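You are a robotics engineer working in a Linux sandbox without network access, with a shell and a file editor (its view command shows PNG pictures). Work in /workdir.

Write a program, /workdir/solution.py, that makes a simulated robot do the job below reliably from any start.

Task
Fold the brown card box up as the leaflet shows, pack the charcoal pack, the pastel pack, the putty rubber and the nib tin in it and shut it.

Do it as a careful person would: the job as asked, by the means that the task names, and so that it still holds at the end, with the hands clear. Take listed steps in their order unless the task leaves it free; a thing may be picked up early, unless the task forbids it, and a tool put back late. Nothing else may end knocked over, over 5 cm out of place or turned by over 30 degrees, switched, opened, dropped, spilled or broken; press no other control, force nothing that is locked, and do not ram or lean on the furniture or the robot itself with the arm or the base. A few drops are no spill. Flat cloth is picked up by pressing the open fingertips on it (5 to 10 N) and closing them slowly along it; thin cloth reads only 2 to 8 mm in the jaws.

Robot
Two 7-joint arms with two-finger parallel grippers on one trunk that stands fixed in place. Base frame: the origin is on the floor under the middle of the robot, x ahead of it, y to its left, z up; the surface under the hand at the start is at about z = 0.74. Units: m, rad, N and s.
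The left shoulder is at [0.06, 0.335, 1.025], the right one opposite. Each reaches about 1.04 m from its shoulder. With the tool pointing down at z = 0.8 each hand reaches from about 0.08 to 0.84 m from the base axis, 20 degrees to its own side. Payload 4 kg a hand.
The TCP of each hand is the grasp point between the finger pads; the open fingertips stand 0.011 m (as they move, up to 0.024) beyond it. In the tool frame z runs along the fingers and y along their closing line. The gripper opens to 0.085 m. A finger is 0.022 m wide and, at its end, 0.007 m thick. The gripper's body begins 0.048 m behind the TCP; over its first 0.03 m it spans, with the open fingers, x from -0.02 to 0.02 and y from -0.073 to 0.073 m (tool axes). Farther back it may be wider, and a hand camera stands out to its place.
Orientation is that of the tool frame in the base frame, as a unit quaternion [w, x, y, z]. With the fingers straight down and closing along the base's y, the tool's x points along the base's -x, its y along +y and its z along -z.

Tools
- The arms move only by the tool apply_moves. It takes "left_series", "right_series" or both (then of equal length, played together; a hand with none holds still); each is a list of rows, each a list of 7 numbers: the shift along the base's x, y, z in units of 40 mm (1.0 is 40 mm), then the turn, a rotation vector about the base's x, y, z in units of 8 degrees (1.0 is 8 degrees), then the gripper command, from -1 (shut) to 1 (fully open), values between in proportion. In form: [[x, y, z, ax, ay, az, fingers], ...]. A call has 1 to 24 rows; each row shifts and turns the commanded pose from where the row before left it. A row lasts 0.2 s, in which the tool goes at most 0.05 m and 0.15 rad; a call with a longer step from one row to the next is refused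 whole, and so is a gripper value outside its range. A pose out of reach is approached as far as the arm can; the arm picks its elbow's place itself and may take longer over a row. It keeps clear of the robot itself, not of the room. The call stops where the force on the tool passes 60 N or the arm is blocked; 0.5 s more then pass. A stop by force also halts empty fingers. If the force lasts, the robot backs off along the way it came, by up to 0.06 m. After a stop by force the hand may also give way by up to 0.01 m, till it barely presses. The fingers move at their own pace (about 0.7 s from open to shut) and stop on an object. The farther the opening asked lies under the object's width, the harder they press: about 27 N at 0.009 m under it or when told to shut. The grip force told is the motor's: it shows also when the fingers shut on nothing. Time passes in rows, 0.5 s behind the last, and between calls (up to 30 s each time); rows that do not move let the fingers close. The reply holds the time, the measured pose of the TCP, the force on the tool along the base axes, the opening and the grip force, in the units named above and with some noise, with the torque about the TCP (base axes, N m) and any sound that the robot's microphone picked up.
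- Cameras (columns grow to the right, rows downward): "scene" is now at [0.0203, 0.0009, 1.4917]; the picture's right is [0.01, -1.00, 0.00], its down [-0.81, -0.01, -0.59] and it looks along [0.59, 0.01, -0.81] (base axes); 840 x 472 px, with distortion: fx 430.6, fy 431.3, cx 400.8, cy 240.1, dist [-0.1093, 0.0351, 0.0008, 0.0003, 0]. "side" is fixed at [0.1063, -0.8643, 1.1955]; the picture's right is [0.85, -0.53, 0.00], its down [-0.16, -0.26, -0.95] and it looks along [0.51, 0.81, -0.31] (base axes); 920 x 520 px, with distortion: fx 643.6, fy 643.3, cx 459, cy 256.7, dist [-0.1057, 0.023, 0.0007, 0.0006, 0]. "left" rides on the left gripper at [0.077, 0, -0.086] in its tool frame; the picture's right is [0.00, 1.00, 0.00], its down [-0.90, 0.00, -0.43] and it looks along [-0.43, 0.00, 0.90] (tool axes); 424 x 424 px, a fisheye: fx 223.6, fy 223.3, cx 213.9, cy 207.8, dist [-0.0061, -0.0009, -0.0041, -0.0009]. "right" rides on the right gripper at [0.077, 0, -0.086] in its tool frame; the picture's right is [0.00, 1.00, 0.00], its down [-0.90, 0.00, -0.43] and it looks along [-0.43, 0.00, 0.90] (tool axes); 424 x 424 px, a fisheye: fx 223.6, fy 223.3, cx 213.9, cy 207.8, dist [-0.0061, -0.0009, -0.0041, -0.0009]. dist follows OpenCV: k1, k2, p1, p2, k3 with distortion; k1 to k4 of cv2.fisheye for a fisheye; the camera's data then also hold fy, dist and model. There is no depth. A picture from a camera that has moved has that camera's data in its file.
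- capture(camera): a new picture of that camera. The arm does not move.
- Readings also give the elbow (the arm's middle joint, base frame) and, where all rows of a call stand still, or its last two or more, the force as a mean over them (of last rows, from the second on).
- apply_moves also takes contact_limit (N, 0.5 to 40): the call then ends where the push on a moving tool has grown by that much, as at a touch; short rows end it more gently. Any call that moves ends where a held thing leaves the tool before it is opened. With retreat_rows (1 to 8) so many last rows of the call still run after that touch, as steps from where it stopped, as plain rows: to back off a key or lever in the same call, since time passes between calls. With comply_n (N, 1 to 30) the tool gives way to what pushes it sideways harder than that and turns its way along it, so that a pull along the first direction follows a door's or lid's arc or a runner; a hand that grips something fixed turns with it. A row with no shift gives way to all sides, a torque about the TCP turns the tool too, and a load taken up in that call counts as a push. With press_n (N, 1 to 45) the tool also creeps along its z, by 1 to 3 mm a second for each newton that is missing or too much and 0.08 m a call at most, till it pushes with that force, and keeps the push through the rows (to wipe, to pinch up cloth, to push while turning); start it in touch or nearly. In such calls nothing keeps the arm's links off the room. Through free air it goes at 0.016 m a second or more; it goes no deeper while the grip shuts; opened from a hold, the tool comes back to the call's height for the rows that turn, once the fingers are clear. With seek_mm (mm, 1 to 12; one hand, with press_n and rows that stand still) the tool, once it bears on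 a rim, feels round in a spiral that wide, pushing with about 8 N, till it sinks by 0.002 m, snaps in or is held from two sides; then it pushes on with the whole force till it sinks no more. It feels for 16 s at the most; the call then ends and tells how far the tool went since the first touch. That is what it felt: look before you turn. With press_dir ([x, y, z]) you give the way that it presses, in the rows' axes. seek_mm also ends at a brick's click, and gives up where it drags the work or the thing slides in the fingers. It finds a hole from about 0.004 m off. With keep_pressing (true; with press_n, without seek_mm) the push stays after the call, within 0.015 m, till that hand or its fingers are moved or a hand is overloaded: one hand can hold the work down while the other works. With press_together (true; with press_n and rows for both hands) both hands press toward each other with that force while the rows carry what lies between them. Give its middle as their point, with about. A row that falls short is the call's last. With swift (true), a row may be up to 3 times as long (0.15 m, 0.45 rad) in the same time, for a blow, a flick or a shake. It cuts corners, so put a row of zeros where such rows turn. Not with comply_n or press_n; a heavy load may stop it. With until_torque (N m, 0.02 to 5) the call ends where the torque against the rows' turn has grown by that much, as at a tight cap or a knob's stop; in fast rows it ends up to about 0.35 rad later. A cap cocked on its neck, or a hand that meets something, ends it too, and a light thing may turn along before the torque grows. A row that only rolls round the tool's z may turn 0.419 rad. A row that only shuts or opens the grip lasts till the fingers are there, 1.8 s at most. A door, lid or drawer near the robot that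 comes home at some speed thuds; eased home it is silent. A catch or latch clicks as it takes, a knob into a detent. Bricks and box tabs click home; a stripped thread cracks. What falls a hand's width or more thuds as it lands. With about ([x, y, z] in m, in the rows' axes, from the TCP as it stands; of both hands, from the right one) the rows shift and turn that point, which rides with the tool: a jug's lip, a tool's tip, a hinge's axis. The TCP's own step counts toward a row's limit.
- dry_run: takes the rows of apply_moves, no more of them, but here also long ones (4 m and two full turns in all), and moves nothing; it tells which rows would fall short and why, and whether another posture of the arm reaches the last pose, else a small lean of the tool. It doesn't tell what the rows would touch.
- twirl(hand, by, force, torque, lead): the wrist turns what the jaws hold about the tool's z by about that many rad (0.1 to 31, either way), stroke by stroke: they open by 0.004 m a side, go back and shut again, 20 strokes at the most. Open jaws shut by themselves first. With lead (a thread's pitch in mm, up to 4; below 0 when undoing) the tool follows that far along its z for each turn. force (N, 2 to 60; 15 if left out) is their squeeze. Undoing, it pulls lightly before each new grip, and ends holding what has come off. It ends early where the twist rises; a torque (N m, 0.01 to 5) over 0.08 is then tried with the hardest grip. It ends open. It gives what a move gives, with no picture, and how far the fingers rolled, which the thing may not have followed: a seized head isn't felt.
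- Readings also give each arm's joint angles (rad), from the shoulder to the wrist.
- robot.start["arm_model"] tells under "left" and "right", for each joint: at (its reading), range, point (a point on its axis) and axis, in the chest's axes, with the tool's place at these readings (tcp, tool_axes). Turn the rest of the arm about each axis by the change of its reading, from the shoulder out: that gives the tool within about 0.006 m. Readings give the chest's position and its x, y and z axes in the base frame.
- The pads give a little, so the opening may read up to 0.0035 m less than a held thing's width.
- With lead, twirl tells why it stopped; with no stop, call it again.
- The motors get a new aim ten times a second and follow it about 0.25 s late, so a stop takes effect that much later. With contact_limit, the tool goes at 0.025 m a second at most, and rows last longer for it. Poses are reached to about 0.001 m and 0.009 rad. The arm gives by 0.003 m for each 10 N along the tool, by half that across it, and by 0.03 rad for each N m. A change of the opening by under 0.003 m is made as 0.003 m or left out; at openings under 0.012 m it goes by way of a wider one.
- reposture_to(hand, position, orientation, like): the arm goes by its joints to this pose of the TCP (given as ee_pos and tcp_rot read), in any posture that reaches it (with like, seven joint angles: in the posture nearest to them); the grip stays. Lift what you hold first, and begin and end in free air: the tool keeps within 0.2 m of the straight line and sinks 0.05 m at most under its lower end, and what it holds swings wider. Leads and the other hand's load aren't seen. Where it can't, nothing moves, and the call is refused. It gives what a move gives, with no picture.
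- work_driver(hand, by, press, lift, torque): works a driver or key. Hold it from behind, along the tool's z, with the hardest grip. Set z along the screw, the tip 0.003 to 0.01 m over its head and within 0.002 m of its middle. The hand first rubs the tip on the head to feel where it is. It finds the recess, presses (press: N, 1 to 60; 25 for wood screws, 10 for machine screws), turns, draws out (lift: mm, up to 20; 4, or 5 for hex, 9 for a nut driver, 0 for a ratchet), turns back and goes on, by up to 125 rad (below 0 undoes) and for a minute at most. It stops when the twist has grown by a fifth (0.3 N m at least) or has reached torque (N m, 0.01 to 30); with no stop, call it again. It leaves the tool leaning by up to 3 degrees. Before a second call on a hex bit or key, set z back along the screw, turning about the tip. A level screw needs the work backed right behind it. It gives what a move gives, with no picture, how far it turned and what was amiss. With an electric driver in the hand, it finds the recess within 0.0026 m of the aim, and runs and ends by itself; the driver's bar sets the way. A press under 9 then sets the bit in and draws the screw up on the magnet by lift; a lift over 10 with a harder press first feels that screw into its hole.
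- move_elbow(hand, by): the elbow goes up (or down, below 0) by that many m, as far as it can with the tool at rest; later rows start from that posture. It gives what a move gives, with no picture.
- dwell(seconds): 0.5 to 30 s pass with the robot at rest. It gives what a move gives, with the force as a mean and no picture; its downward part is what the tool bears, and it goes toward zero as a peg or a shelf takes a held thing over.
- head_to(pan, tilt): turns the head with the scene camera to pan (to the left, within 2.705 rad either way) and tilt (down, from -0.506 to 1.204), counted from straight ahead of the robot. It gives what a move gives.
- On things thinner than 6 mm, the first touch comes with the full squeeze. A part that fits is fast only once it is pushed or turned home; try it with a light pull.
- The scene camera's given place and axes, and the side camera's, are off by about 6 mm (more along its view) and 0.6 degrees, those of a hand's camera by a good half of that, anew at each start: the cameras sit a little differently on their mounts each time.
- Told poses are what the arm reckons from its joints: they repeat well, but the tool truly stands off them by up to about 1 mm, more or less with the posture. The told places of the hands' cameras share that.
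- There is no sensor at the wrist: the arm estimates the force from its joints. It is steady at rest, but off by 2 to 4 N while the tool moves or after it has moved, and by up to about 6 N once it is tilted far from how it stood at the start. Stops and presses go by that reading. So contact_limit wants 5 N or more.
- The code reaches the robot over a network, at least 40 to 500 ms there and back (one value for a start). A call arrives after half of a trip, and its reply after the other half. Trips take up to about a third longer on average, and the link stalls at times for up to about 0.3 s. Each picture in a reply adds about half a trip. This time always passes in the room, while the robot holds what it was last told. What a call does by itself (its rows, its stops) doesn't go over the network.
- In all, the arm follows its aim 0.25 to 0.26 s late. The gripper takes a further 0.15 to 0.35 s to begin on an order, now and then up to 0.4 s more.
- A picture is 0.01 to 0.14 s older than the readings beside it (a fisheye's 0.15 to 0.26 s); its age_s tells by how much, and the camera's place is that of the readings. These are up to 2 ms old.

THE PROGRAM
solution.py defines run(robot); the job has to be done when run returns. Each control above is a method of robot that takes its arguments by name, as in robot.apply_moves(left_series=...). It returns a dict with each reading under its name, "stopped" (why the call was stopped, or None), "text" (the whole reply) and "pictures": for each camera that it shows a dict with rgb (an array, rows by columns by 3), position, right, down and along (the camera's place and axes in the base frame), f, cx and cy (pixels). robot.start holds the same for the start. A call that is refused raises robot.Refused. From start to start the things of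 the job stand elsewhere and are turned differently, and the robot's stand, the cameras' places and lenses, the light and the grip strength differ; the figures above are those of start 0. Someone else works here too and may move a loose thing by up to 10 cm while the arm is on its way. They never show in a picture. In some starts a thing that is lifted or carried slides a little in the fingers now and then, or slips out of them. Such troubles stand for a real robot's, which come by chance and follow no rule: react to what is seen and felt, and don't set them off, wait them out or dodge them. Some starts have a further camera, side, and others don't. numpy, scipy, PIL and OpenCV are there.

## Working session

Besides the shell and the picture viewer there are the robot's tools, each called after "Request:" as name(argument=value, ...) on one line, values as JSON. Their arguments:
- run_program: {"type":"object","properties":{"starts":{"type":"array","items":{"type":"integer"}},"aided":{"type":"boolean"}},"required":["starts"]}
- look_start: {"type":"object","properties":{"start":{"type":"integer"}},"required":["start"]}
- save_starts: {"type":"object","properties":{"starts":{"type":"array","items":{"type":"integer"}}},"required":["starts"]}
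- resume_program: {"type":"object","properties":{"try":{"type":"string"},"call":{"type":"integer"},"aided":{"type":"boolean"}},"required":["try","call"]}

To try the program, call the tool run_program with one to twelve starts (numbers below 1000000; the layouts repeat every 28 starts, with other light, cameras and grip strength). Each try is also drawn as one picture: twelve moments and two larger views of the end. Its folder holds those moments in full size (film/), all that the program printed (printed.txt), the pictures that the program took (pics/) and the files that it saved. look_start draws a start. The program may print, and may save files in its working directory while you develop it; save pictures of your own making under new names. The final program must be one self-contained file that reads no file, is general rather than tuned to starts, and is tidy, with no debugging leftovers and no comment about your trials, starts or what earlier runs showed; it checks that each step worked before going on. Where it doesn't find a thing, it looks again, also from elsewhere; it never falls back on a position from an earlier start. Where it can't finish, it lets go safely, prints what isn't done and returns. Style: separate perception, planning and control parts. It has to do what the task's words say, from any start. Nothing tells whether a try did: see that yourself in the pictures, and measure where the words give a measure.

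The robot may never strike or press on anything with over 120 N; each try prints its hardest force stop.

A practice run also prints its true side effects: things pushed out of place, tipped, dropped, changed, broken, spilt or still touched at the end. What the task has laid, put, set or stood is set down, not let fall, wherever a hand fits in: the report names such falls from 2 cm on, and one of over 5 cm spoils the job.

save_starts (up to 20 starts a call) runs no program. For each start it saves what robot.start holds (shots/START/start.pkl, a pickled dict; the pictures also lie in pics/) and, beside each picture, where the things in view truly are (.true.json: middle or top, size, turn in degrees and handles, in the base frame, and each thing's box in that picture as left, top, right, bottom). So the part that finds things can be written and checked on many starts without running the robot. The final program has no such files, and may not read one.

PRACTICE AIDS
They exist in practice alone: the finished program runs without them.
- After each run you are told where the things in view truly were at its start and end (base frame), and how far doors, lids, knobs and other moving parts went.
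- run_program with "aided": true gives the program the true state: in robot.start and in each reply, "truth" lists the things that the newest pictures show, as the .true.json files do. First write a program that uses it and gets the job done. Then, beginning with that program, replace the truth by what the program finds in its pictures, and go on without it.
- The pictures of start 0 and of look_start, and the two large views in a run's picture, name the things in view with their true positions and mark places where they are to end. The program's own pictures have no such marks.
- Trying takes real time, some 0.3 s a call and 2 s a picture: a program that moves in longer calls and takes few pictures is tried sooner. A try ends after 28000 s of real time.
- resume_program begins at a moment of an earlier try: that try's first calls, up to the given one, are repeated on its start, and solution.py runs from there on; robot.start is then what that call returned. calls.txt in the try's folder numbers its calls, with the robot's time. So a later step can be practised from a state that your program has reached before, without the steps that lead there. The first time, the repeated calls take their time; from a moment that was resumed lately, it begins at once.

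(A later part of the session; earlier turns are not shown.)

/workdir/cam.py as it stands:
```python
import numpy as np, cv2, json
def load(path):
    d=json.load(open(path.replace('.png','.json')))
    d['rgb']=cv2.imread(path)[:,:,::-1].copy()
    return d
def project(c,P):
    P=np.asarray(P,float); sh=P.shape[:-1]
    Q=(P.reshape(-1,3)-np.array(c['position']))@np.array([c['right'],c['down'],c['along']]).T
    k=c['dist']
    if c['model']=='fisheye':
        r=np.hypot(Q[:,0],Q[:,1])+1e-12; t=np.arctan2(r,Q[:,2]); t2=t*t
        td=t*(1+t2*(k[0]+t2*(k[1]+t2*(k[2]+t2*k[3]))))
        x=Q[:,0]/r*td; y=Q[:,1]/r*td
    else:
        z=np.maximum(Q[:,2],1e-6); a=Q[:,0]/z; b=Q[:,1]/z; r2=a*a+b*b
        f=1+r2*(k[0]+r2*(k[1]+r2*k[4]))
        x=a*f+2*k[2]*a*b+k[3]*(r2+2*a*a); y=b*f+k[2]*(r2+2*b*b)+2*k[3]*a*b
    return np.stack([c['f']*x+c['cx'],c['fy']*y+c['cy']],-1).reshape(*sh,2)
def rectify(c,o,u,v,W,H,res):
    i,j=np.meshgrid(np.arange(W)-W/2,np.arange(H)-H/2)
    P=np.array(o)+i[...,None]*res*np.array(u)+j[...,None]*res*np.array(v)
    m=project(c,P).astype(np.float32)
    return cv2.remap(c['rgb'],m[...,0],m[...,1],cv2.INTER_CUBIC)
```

View /workdir/pics/m.png

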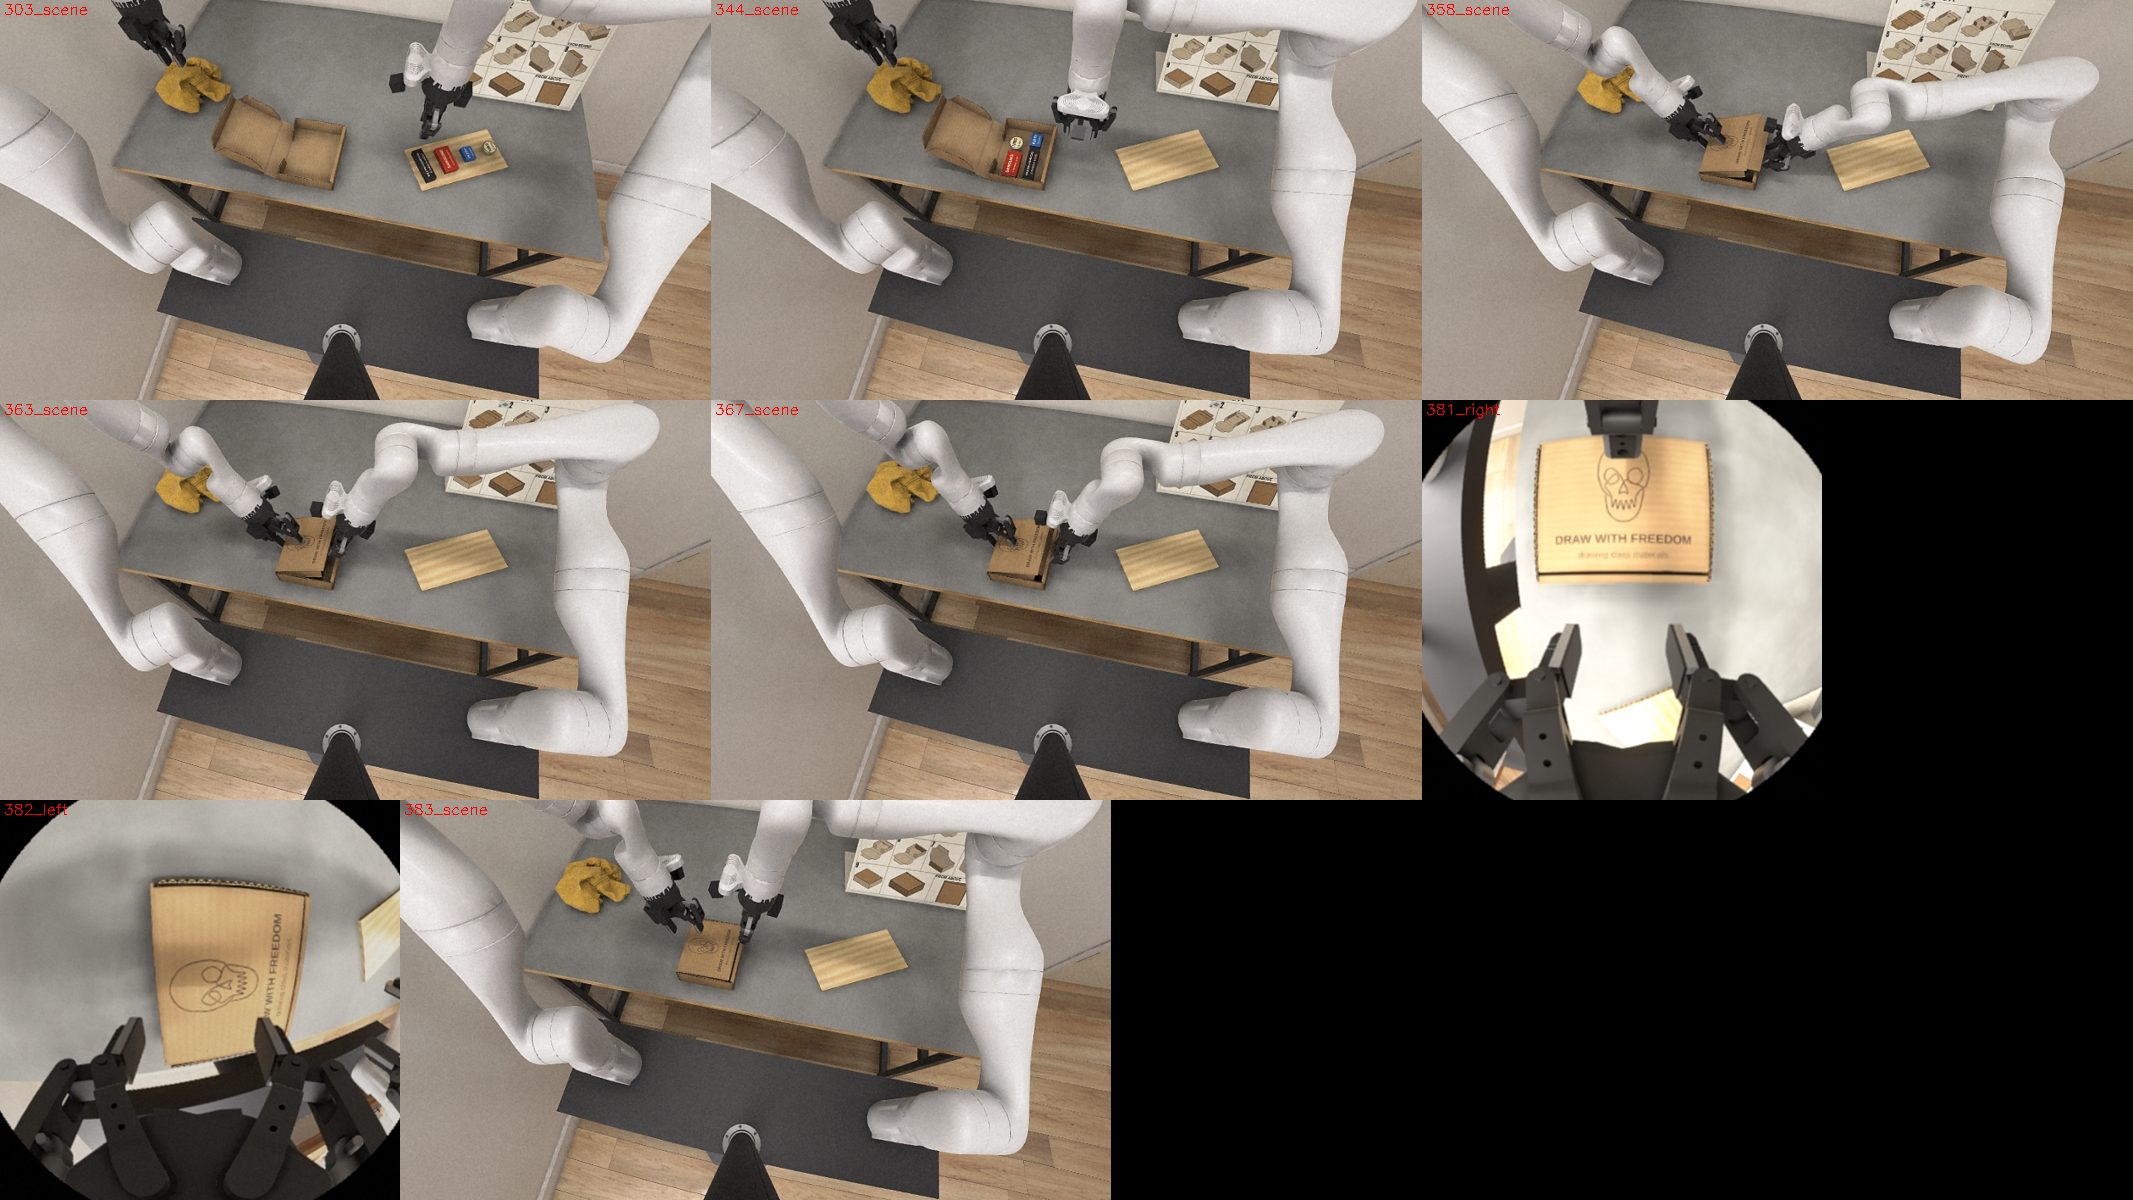

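```bash
cd /workdir; cat topall.py; python3 - <<'E'
import json,glob,pickle
names=set()
for i in range(28):
    T={}
    for f in glob.glob(f'shots/{i}/pics/*.true.json'):
        for t in json.load(open(f))['things']: T[t['name']]=t
    names|=set(T)
    s=pickle.load(open(f'shots/{i}/start.pkl','rb'))
    g=lambda n:(T[n].get('centre') or T[n].get('top'))[:2]+[T[n].get('yaw')] if n in T else None
    print(i,g('brown card box'),g('goods board'),[ (n,g(n)) for n in T if 'box' not in n and n not in('goods board','charcoal pack','pastel pack','putty rubber','nib tin')],s['left_ee_pos'],s['right_ee_pos'],list(s['pictures']))
print(names)
E
```

```text
from cam import *; from mont import mont
import glob
ims=[]
for s in range(28):
    c=load(f'shots/{s}/pics/000_scene.png')
    im=rectify(c,(0.6,0.15,0.74),(0,-1,0),(-1,0,0),325,250,0.004)[:,:,::-1].copy()
    px=lambda x,y:(int(162.5-(y-0.15)/0.004),int(125-(x-0.6)/0.004))
    for x in (0.2,0.3,0.4,0.5,0.6,0.7,0.8,0.9):
        for y in np.arange(-0.4,0.8,0.1): cv2.circle(im,px(x,y),1,(255,0,0) if abs(y)>1e-6 and x!=0.5 else (0,0,255),-1)
    cv2.putText(im,str(s),(3,14),0,0.5,(0,0,255),2)
    ims.append(im)
mont(ims,h=250,cols=6)
0 [0.567, 0.183, 38.0] [0.538, -0.154, -81.0] [] [0.4291, 0.167, 1.0557] [0.5572, -0.3072, 0.9774] ['scene', 'right', 'left', 'side']
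1 [0.501, 0.274, -40.0] None [] [0.5445, 0.3114, 0.9753] [0.5155, -0.1739, 1.0394] ['scene', 'right', 'left', 'side']
2 [0.474, 0.068, -56.0] [0.521, -0.307, 134.0] [] [0.4546, 0.0706, 1.0602] [0.4237, -0.3406, 1.0815] ['scene', 'right', 'left', 'side']
3 [0.46, 0.129, -73.0] [0.394, -0.206, -142.0] [] [0.5126, 0.1808, 1.0418] [0.515, -0.3741, 0.979] ['scene', 'right', 'left', 'side']
4 [0.503, 0.227, -105.0] None [] [0.5166, 0.2592, 1.0491] [0.441, -0.1303, 1.0701] ['scene', 'right', 'left', 'side']
5 [0.428, 0.158, -118.0] None [] [0.5175, 0.1648, 0.9773] [0.5006, -0.3774, 1.0309] ['scene', 'right', 'left', 'side']
6 [0.395, 0.139, -76.0] [0.443, -0.104, -79.0] [] [0.518, 0.1646, 0.9823] [0.5164, -0.1688, 0.9775] ['scene', 'right', 'left', 'side']
7 [0.383, 0.016, -34.0] [0.477, -0.31, -134.0] [] [0.3747, -0.0428, 1.0423] [0.4312, -0.4187, 1.0834] ['scene', 'right', 'left', 'side']
8 [0.403, 0.019, -30.0] None [] [0.3756, -0.0202, 1.0832] [0.485, -0.5753, 1.0164] ['scene', 'right', 'left', 'side']
9 [0.384, 0.215, -66.0] [0.515, -0.073, -22.0] [] [0.4931, 0.2271, 1.0363] [0.5043, -0.2022, 0.9984] ['scene', 'right', 'left', 'side']
10 [0.448, 0.204, -109.0] [0.41, -0.127, 25.0] [] [0.5112, 0.1848, 0.9984] [0.4929, -0.2296, 1.0045] ['scene', 'right', 'left', 'side']
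11 [0.459, 0.068, -80.0] [0.588, -0.186, 99.0] [] [0.4439, 0.1225, 1.0765] [0.5249, -0.366, 0.9958] ['scene', 'right', 'left', 'side']
12 [0.55, 0.276, -110.0] [0.435, -0.102, 69.0] [] [0.4499, 0.3052, 1.0531] [0.5252, -0.1388, 1.0332] ['scene', 'right', 'left', 'side']
13 [0.441, 0.159, -85.0] [0.43, -0.136, -68.0] [] [0.5291, 0.1235, 1.0254] [0.457, -0.2947, 1.0331] ['scene', 'right', 'left', 'side']
14 [0.388, 0.213, -45.0] [0.456, -0.138, -120.0] [] [0.4786, 0.2579, 1.0324] [0.5221, -0.1503, 1.0295] ['scene', 'right', 'left', 'side']
15 [0.51, 0.106, -96.0] [0.488, -0.228, 28.0] [] [0.5348, 0.0951, 0.9989] [0.4718, -0.2688, 1.0129] ['scene', 'right', 'left', 'side']
16 [0.514, 0.025, -80.0] [0.492, -0.221, -77.0] [] [0.4524, 0.081, 1.0366] [0.5281, -0.3207, 0.9868] ['scene', 'right', 'left', 'side']
17 [0.559, 0.111, -41.0] [0.474, -0.254, -144.0] [] [0.5379, 0.076, 1.0217] [0.5121, -0.3617, 0.999] ['scene', 'right', 'left', 'side']
18 [0.473, 0.219, 17.0] [0.572, -0.141, -90.0] [] [0.5145, 0.1751, 0.9968] [0.4999, -0.214, 1.0123] ['scene', 'right', 'left', 'side']
19 [0.506, 0.115, -108.0] None [] [0.5131, 0.1795, 0.9952] [0.4647, -0.2815, 1.0767] ['scene', 'right', 'left', 'side']
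20 [0.39, 0.221, -35.0] [0.376, -0.111, -177.0] [] [0.4823, 0.2497, 0.9973] [0.517, -0.1664, 1.0045] ['scene', 'right', 'left', 'side']
21 [0.498, 0.216, -16.0] [0.523, -0.153, -101.0] [] [0.5019, 0.2057, 1.0389] [0.5043, -0.2027, 1.0522] ['scene', 'right', 'left', 'side']
22 [0.519, 0.054, -11.0] None [] [0.4585, 0.0355, 0.9934] [0.4798, -0.4034, 1.031] ['scene', 'right', 'left', 'side']
23 [0.443, 0.19, -94.0] [0.466, -0.155, 139.0] [] [0.4877, 0.238, 1.024] [0.5112, -0.184, 1.0152] ['scene', 'right', 'left', 'side']
24 [0.521, 0.224, -101.0] None [] [0.5161, 0.1694, 0.9776] [0.4323, -0.157, 1.0512] ['scene', 'right', 'left', 'side']
25 [0.449, 0.175, -67.0] None [] [0.5101, 0.1882, 0.9897] [0.5252, -0.3434, 0.9826] ['scene', 'right', 'left', 'side']
26 [0.541, 0.206, -62.0] None [] [0.5111, 0.1841, 1.0331] [0.4183, -0.1911, 1.0807] ['scene', 'right', 'left', 'side']
27 [0.528, 0.18, -13.0] [0.502, -0.163, 33.0] [] [0.4406, 0.131, 1.0794] [0.501, -0.2115, 0.9772] ['scene', 'right', 'left', 'side']
{'pastel pack', 'brown card box front wall', 'brown card box inner wall', 'brown card box right side', 'charcoal pack', 'brown card box left front ear', 'brown card box lid', 'brown card box left side', 'brown card box', 'putty rubber', 'nib tin', 'brown card box wall top', 'brown card box inside', 'brown card box left back ear', 'goods board', 'brown card box back wall', 'brown card box right back ear', 'box leaflet', 'brown card box right lid wing', 'brown card box right front ear', 'brown card box left lid wing', 'brown card box lid flap'}
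```

View /workdir/pics/all.png

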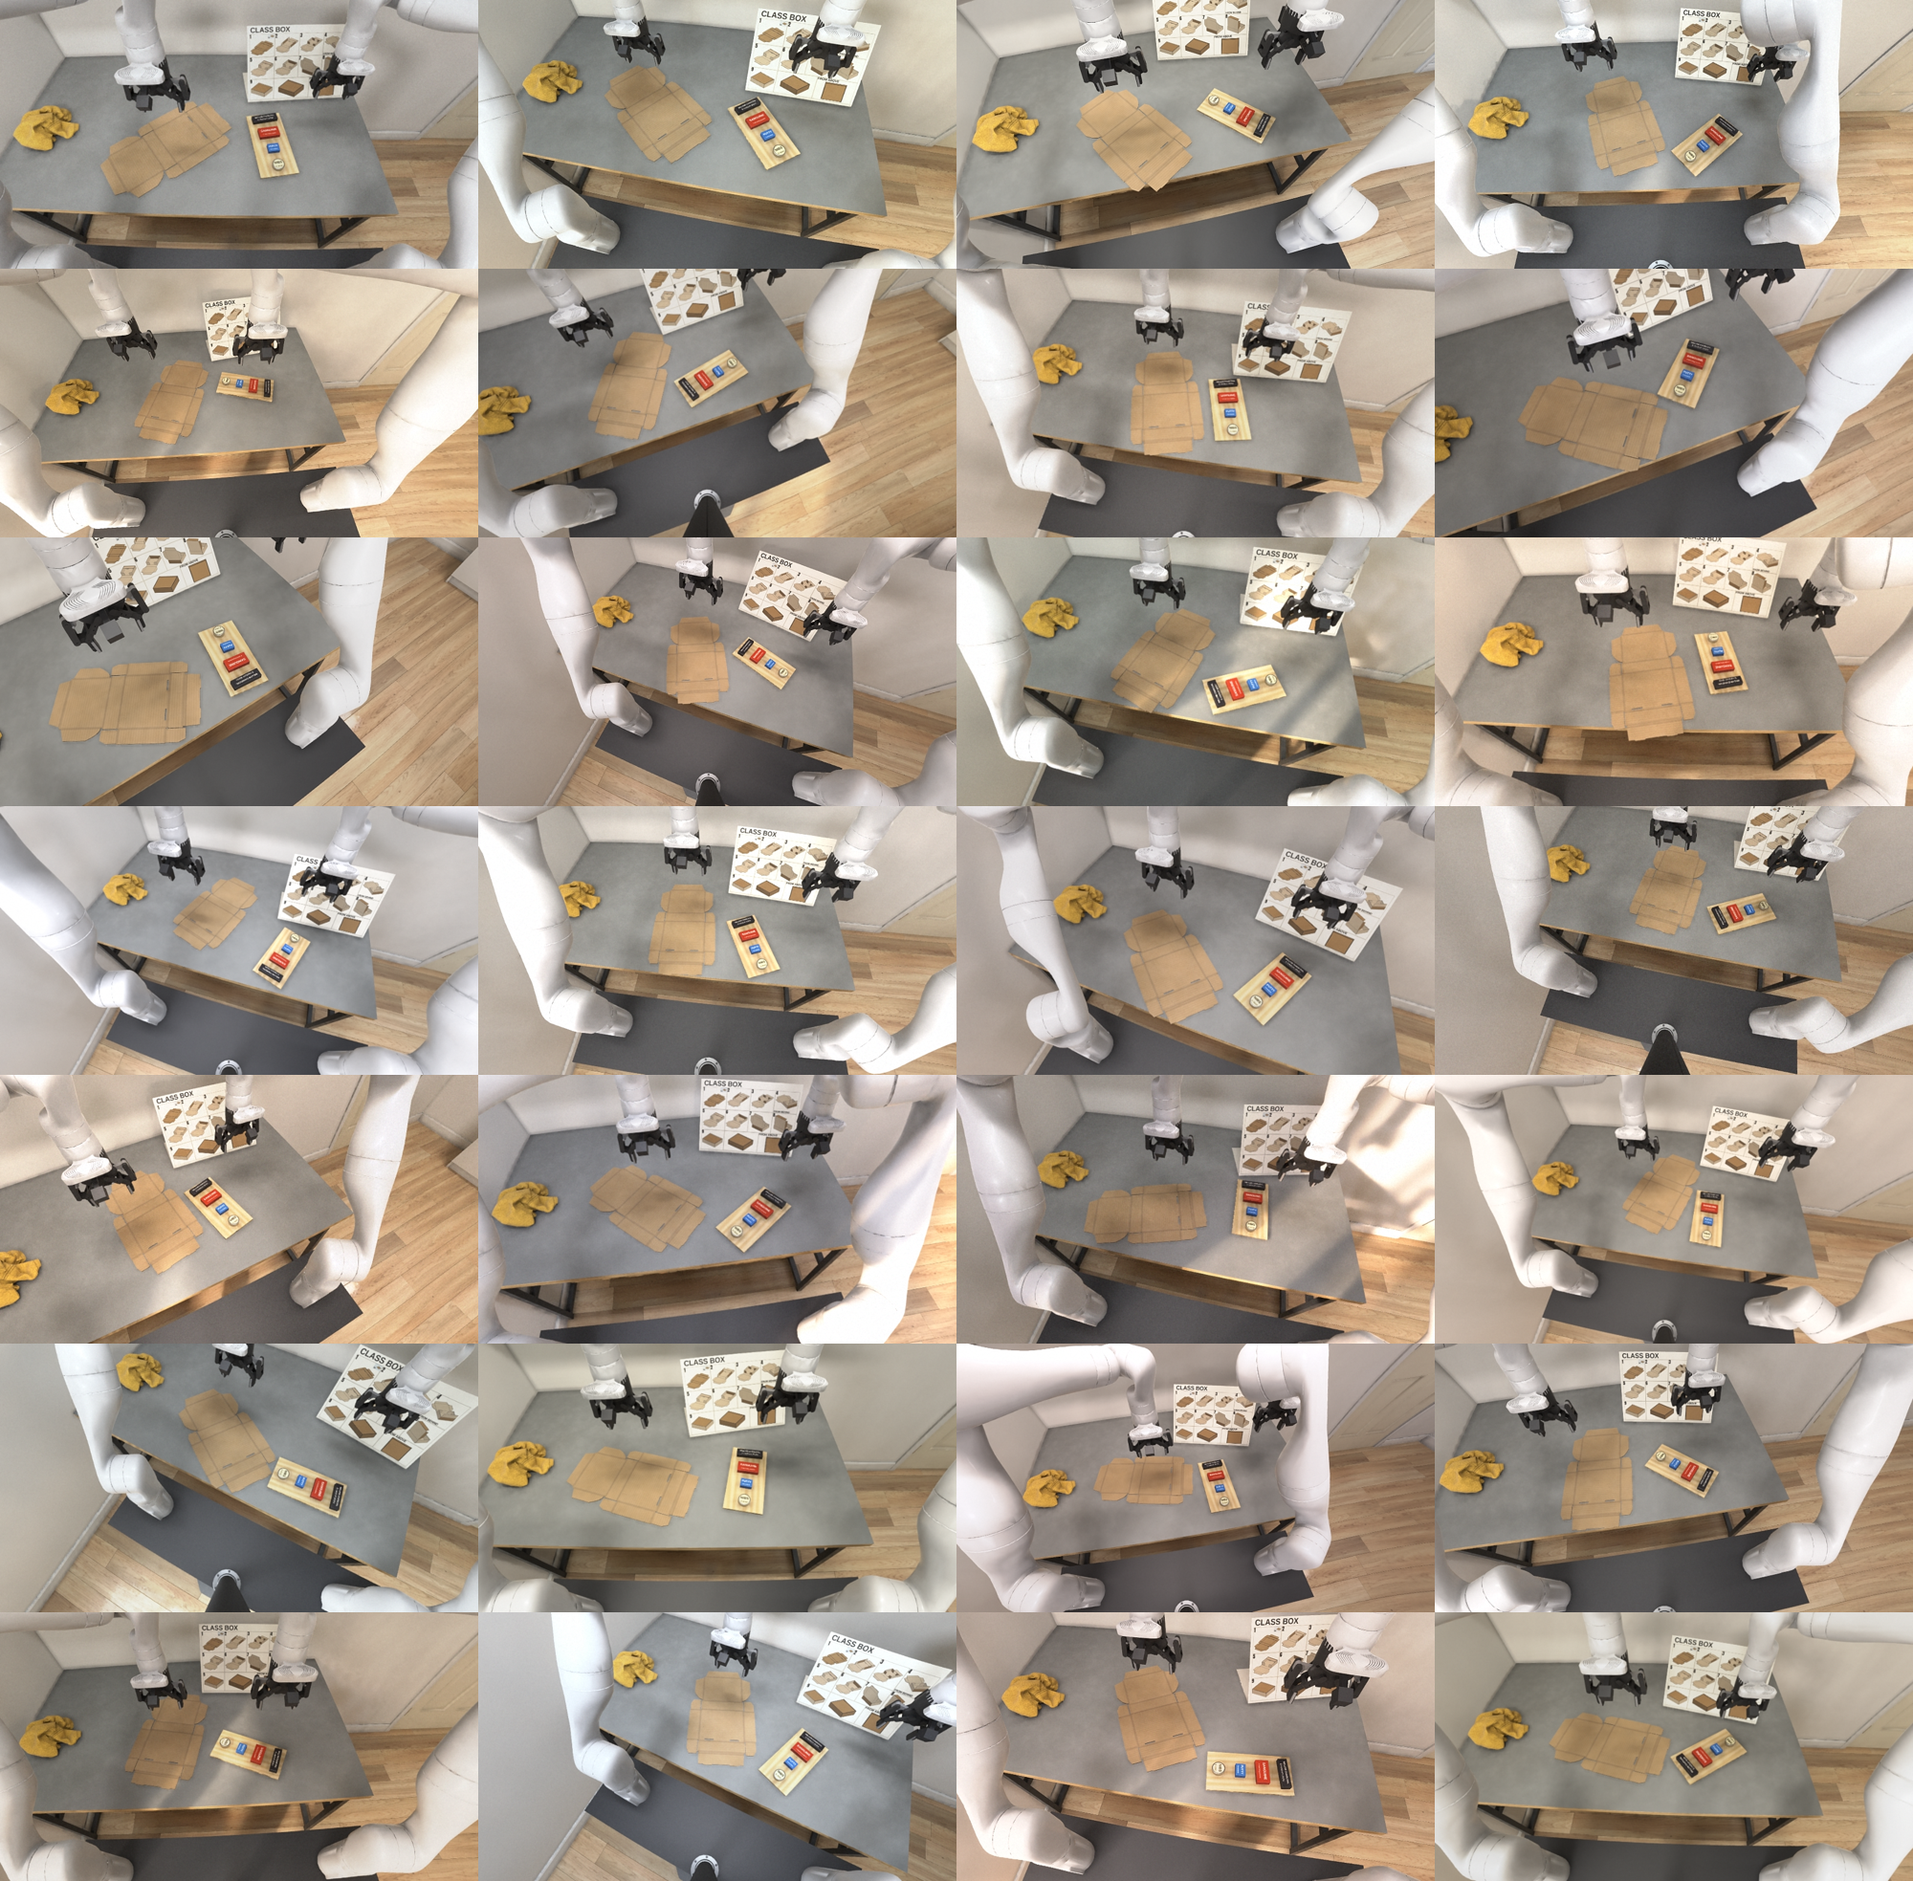

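```bash
cd /workdir; python3 - <<'E'
import json,glob,pickle
import numpy as np
for i in range(28):
    T={}
    for f in glob.glob(f'shots/{i}/pics/*.true.json'):
        for t in json.load(open(f))['things']: T[t['name']]=t
    L=T.get('box leaflet'); c=T.get('charcoal pack'); n=T.get('nib tin')
    if i==0: print(L, T['brown card box'],n)
    print(i,T['brown card box']['centre'][2],L and (L['centre'],L['yaw']), c and c['centre'], n and n['centre'])
E
python3 topall.py
```

```text
{'name': 'box leaflet', 'centre': [0.862, -0.276, 0.873], 'size': [0.42, 0.193, 0.265], 'yaw': -85.0, 'tilt': 0, 'foot_top_z': [0.74, 1.005], 'box': [-12, 255, 157, 401]} {'name': 'brown card box', 'centre': [0.567, 0.183, 0.741], 'size': [0.183, 0.153, 0.003], 'yaw': 38.0, 'tilt': 0, 'foot_top_z': [0.74, 0.743], 'box': [165, 162, 275, 264]} {'name': 'nib tin', 'centre': [0.437, -0.169, 0.757], 'size': [0.043, 0.043, 0.018], 'yaw': -81.0, 'tilt': 0, 'foot_top_z': [0.748, 0.766], 'box': [46, 156, 67, 179]}
0 0.741 ([0.862, -0.276, 0.873], -85.0) [0.645, -0.137, 0.757] [0.437, -0.169, 0.757]
1 0.741 None [0.595, -0.031, 0.757] [0.424, -0.153, 0.757]
2 0.741 None [0.443, -0.382, 0.757] [0.595, -0.237, 0.757]
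3 0.741 ([0.82, -0.319, 0.873], -98.0) [0.461, -0.291, 0.757] [0.331, -0.126, 0.757]
4 0.741 None [0.567, -0.249, 0.757] [0.624, -0.047, 0.757]
5 0.741 None [0.353, -0.074, 0.757] [0.403, -0.278, 0.757]
6 0.741 ([0.722, -0.319, 0.873], -86.0) [0.549, -0.084, 0.757] [0.343, -0.123, 0.757]
7 0.741 None [0.554, -0.386, 0.757] [0.404, -0.239, 0.757]
8 0.741 None [0.284, -0.287, 0.757] [0.492, -0.315, 0.757]
9 0.741 None [0.555, 0.027, 0.757] [0.477, -0.168, 0.757]
10 0.741 None [0.363, -0.029, 0.757] [0.453, -0.219, 0.757]
11 0.741 None [0.481, -0.203, 0.757] [0.689, -0.169, 0.757]
12 0.741 ([0.732, -0.255, 0.873], -89.0) [0.334, -0.063, 0.757] [0.53, -0.139, 0.757]
13 0.741 None [0.53, -0.096, 0.757] [0.335, -0.174, 0.757]
14 0.741 None [0.55, -0.192, 0.757] [0.367, -0.088, 0.757]
15 0.741 None [0.438, -0.133, 0.757] [0.536, -0.318, 0.757]
16 0.741 None [0.597, -0.196, 0.757] [0.393, -0.244, 0.757]
17 0.741 None [0.538, -0.341, 0.757] [0.413, -0.172, 0.757]
18 0.741 None [0.68, -0.141, 0.757] [0.47, -0.141, 0.757]
19 0.741 None [0.543, -0.136, 0.757] [0.334, -0.124, 0.757]
20 0.741 ([0.765, -0.257, 0.873], -98.0) [0.381, -0.219, 0.757] [0.371, -0.009, 0.757]
21 0.741 None [0.629, -0.173, 0.757] [0.423, -0.133, 0.757]
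22 0.741 None [0.543, -0.231, 0.757] [0.333, -0.235, 0.757]
23 0.741 None [0.395, -0.236, 0.757] [0.533, -0.078, 0.757]
24 0.741 None [0.425, -0.207, 0.757] [0.514, -0.016, 0.757]
25 0.741 None [0.534, -0.184, 0.757] [0.339, -0.106, 0.757]
26 0.741 None [0.406, -0.234, 0.757] [0.387, -0.025, 0.757]
27 0.741 ([0.808, -0.197, 0.873], -102.0) [0.443, -0.073, 0.757] [0.557, -0.249, 0.757]
```

View /workdir/pics/m.png

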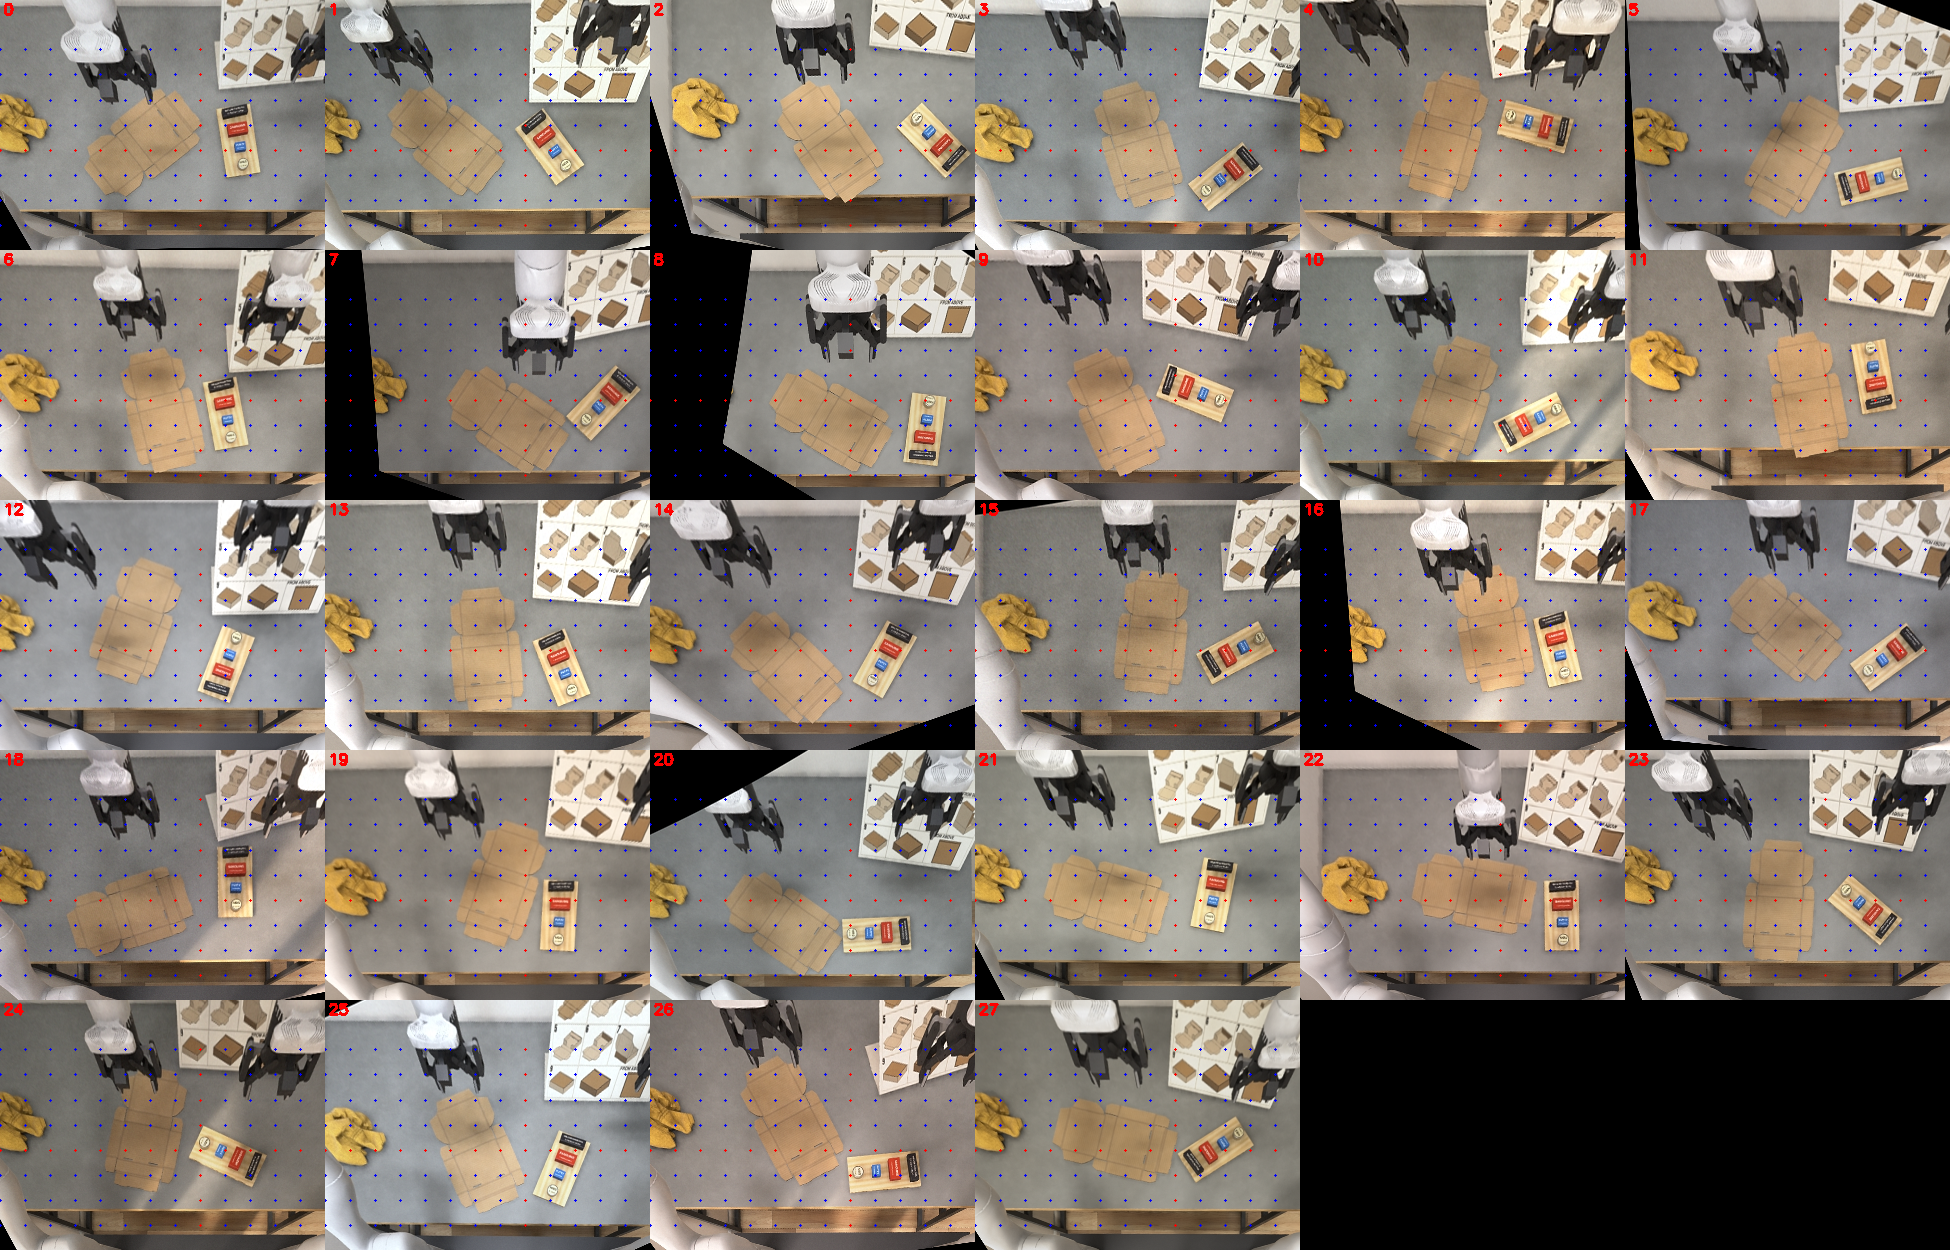

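```bash
cd /workdir; for r in 022 023 024 025; do echo "== $r"; awk '/^def run/,0' runs/${r}_start15/solution.py | cut -c1-200; done; echo; tail -42 runs/022_start15/printed.txt | cut -c1-130 | head -30; grep -v '^$' runs/023_start15/printed.txt | cut -c1-140 | tail -24; tail -12 runs/025_start15/printed.txt | cut -c1-140
```

```text
== 022
def run(robot):
    d=Dev(robot)
    for s in (-1,1):
        h,o=HAND[s],HAND[-s]
        park(d,h); d.cap(); d.box()
        hold(d,o,(-35*s,0),90+90*s,lean=30,w=60); side(d,s); rise(d,o); rise(d,h)
    for s in (1,-1):
        h,o=HAND[s],HAND[-s]
        park(d,h); d.cap(); d.box()
        hold(d,o,(-35*s,0),90+90*s,lean=30,w=60,force=15)
        travel(d,h,d.P((s*126,108,120)),0)
        ear(d,s,1); ear(d,s,-1); rise(d,o); rise(d,h)
    park(d,'left'); park(d,'right'); d.cap(); d.box(); d.rep('EARS DONE')
    hold(d,'left',(0,35),90,cam=-1,force=36)
    front_up(d)
    rise(d,'right'); rise(d,'left'); d.cap(); d.cap('right'); d.rep('end')
== 023
def run(robot):
    d=Dev(robot); d.cap(); d.box(); d.ang()
    hold(d,'left',(0,35),90,cam=-1,force=36)
    front_up(d)
    rise(d,'right'); rise(d,'left'); d.cap(); d.cap('right'); d.rep('end')
== 024
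def run(robot):
    d=Dev(robot); d.cap(); d.box(); print(d.ang())
    h='right'
    park(d,'left')
    rr=lambda t,w=0:print(t,d.tip(h,(0,0,tipz(w))),d.force(h),round(d.last[h+'_width']*1000,1),d.ang(),d.extra() or '')
    def C(x,y,z,w=0): return d.P((x,y,z),(0,0,-1),(-1,0,0),(0,0,tipz(w)))
    d.go(right=C(0,-72,90),gr=-1,still=2)
    for z in (55,48,44,40,36):
        d.go(right=C(0,-72,z),step=8,still=1); rr('press')
    print(d.last['text'], [k for k in d.last])
    d.go(right=C(0,-72,90)); rr('up')
    travel(d,h,d.P((0,-40,40),(0,0,-1),(0,1,0)),85); d.cap('right')
    rise(d,h)
== 025
def run(robot):
    d=Dev(robot); d.cap(); d.box(); d.ang()
    park(d,'right')
    drag(d,'left',0.40,0.21); d.cap(); d.rep('err'); d.box()
    hold(d,'left',(0,106),90,lean=30,w=30,cam=-1,force=25); post(d)
    tip_tray(d); post(d)
    rise(d,'right',220); park(d,'right')
    p,r=d.cmd['left']; d.go(left=(p+r.apply([0,0,-0.1]),r)); d.rep('free'); d.cap(); d.cap('side'); d.rep('free')

held [63.5  1.6 21.8] [ 6.6 -0.1  8.9] RS=143 RBE=-20 RFE=-20 box[-2  1  1] -96
rel [108.5   0.6  69.8] [-0.   0.1 -1.3] RS=84 RBE=-7 RFE=-7 box[-2  1  1] -96
  STOP stopped in row 3 (left hand): the held thing left the tool; the commanded pose is now the measured one
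hold [-34.6   0.    8.7] [-1.3 -1.4 14.7]
pinch [82.  38.5 11.9] [ 0.4  1.8 -0.9] 22.0 RS=89 RBE=157 box[0 0 1] -96
up [80.7 73.  54.3] [ 1.1  1.  -0.6] 55.2 RS=80 RBE=93 box[0 0 1] -96
pinch [ 82.2 -37.9  11.6] [ 2.9  1.2 -1.2] 22.4 RS=89 RFE=158 box[0 0 1] -96
up [ 80.6 -73.1  54.3] [ 0.7  0.6 -1.3] 55.2 RS=81 RFE=94 box[0 0 1] -96
set [66.5 -0.5 20.6] [5.3 0.4 0.4] 50.8 RS=92 box[0 0 1] -96
set [84.4 -0.5 75.6] [ 0.6  1.  -2. ] 50.4 RS=85 box[0 0 1] -96
hold [34.   1.1  7.5] [-1.6  0.4 12. ]
pinch [-82.   38.1  12.2] [-2.3  0.4 -0.1] 22.4 LS=89 LBE=158 box[0 1 1] -96
up [-80.   73.1  55.5] [-0.3  0.3  0. ] 55.2 LS=81 LBE=94 box[0 1 1] -96
pinch [-82.1 -38.   12.2] [-1.1 -0.7 -0.5] 22.4 LS=89 LFE=157 box[0 1 1] -96
up [-80.3 -73.4  55. ] [-0.6 -0.7 -1. ] 55.2 LS=82 LFE=94 box[0 1 1] -96
set [-66.5   0.1  20.9] [-4.6 -2.5  1.4] 50.8 LS=92 box[0 1 1] -96
set [-85.3   0.3  75.8] [-0.3 -1.3 -1.1] 50.0 LS=86 box[0 1 1] -96
  STOP stopped in row 3 (right hand): the held thing left the tool; the commanded pose is now the measured one
EARS DONE t232  box[0 0 2] -96 
hold [ 0.3 35.9  6.4] [-1.4 -4.5 36.3]
in [  -0.6 -174.5    0.8] [  2.6 -13.6   6.4] 61.6  box[0 0 1] -96 
lift72 [  -1.1 -141.4   46.8] [ 2.4 -6.7  6.5] 60.4 WT=21 IW=53 box[0 1 1] -96 
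rel [  -0.7 -201.3   39.8] [0.8 1.2 0.3] 58.8 WT=6 IW=22 box[0 1 1] -96 
up [ -0.4 -61.4  72.6] [-1.  -1.9  2.8] 0.0 FW=89 WT=15 IW=36 box[0 0 1] -96 
arc [ -0.5 -50.   63.5] [-0.5 -3.5  3.2] 0.0 FW=91 WT=24 LFE=98 IW=50 box[0 0 1] -96 
arc [ -0.8 -44.6  54.5] [-0.5 -3.5  6.1] 0.0 WT=37 RFE=95 IW=53 box[0 0 1] -96 
arc [ -0.8 -43.3  47.9] [-0.5 -1.2  6.5] 0.0 WT=50 box[0 0 1] -96 
arc [ -0.7 -43.9  42.5] [-0.8  0.9  8.1] 0.0 WT=56 IW=58 box[0 0 1] -96 
open [  0.6 -58.8  39.4] [1.6 5.6 6.6] 35.6 RS=86 FW=83 RFE=89 LFE=89 IW=65 box[0 0 1] -96 
down [  0.5 -60.1  32.5] [1.7 2.7 8.9] 37.2 RS=88 LS=88 FW=84 WT=62 IW=69 box[0 0 1] -96 
hold [ 0.8 35.5  6.2] [-3.2 -5.3 34.6]
in [  -1.  -174.6    0.6] [  1.6 -12.2   4.2] 61.2  box[0 0 1] -96 
lift72 [  -1.1 -141.5   46.8] [ 3.2 -6.8  6.9] 60.4 WT=24 IW=49 box[0 1 1] -96 
rel [  -0.6 -201.3   39.8] [-0.1  0.8  1.3] 58.8 WT=7 IW=20 box[0 1 1] -96 
up [ -0.2 -61.5  72.6] [-1.3 -0.9  3.1] 0.0 WT=17 FW=89 IW=34 box[0 0 1] -96 
level [ -1.6 -46.5  59. ] [ 3.2 -7.9 12.1] 0.0 LFE=98 RFE=95 WT=35 FW=91 IW=47 box[0 0 1] -96 
open [ -0.5 -42.3  52.9] [-0.5  2.5  3.6] 40.8 LFE=94 RFE=93 WT=46 IW=49 box[0 0 1] -96 
down [ -0.2 -42.8  44.7] [-0.2  0.5  3.6] 40.8 WT=56 IW=51 box[0 0 1] -96 
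down [ -0.2 -43.   32.6] [-0.2  0.6  4.9] 41.2 RS=87 WT=65 IW=61 box[0 0 1] -96 
down [  0.2 -44.   18.7] [0.8 1.6 3.1] 40.8 RS=88 LFE=91 LS=88 RFE=91 WT=79 FW=89 box[0 0 1] -96 
down [ -0.1 -43.1   8.2] [0.9 3.1 2.1] 41.2 LFE=89 RFE=89 WT=82 FW=87 box[0 0 1] -96 
close [ -0.  -54.6   6. ] [ 1.9 -4.7 -0.1] 24.4 LFE=90 RFE=90 WT=81 FW=89 IW=80 box[0 0 1] -96 
close [ -0.4 -56.1   7.9] [ 1.7 -0.4  0.9] 22.8 IW=81 box[0 0 1] -96 
close [ -0.5 -63.4   8. ] [1.  2.  2.3] 15.6 LFE=90 RFE=90 WT=73 IW=99 box[0 0 1] -96 
close [ -0.5 -68.3   8.2] [-0.   4.   1.6] 10.4 WT=70 IW=109 box[1 0 1] -96 
close [ -0.5 -69.4   8.1] [1.8 1.4 2.4] 9.2 WT=72 box[1 0 1] -96 
open [ -0.4 -61.4   7.8] [-0.   0.4  0.6] 24.4 IW=107 box[1 0 1] -96 
up [ -0.5 -61.1 100.7] [-0.   0.4 -1.4] 24.4  box[1 0 1] -96 
  STOP stopped in row 2 (left hand): the held thing left the tool; the commanded pose is now the measured one
end t284  box[1 0 1] -96 
  OFF right 36.3 4.4
tip [ -0.7  88.8 159.8] [-2.3 -1.   4.8]  box[ 0 63 77] -90 tilt79
  OFF right 35.0 3.8
back [  0.   -6.5 154. ] [0.1 1.2 0.5] FW=90 RFE=90 BW=32 box[ 0 12 43] -90 tilt32
  OFF right 34.8 3.7
off [  0.8 -26.5 174.1] [-0.7  0.9 -0.6]  box[ 0 12 43] -90 tilt32
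  post ('l', [-0.155, 1.258, -0.873, 1.101, 0.597, 1.569, -0.621], [0.453, 0.4001, 1.159]) ('r', [0.738, 0.979, -1.04, 1.051, 0.97, 1.487, -
  OFF right 35.0 4.1
  OFF right 34.7 4.1
  STOP stopped in row 3 (left hand): the held thing left the tool; the commanded pose is now the measured one
free t374  box[ 0 12 43] -90 tilt32 
free t374  box[ 0 12 43] -90 tilt32 
```

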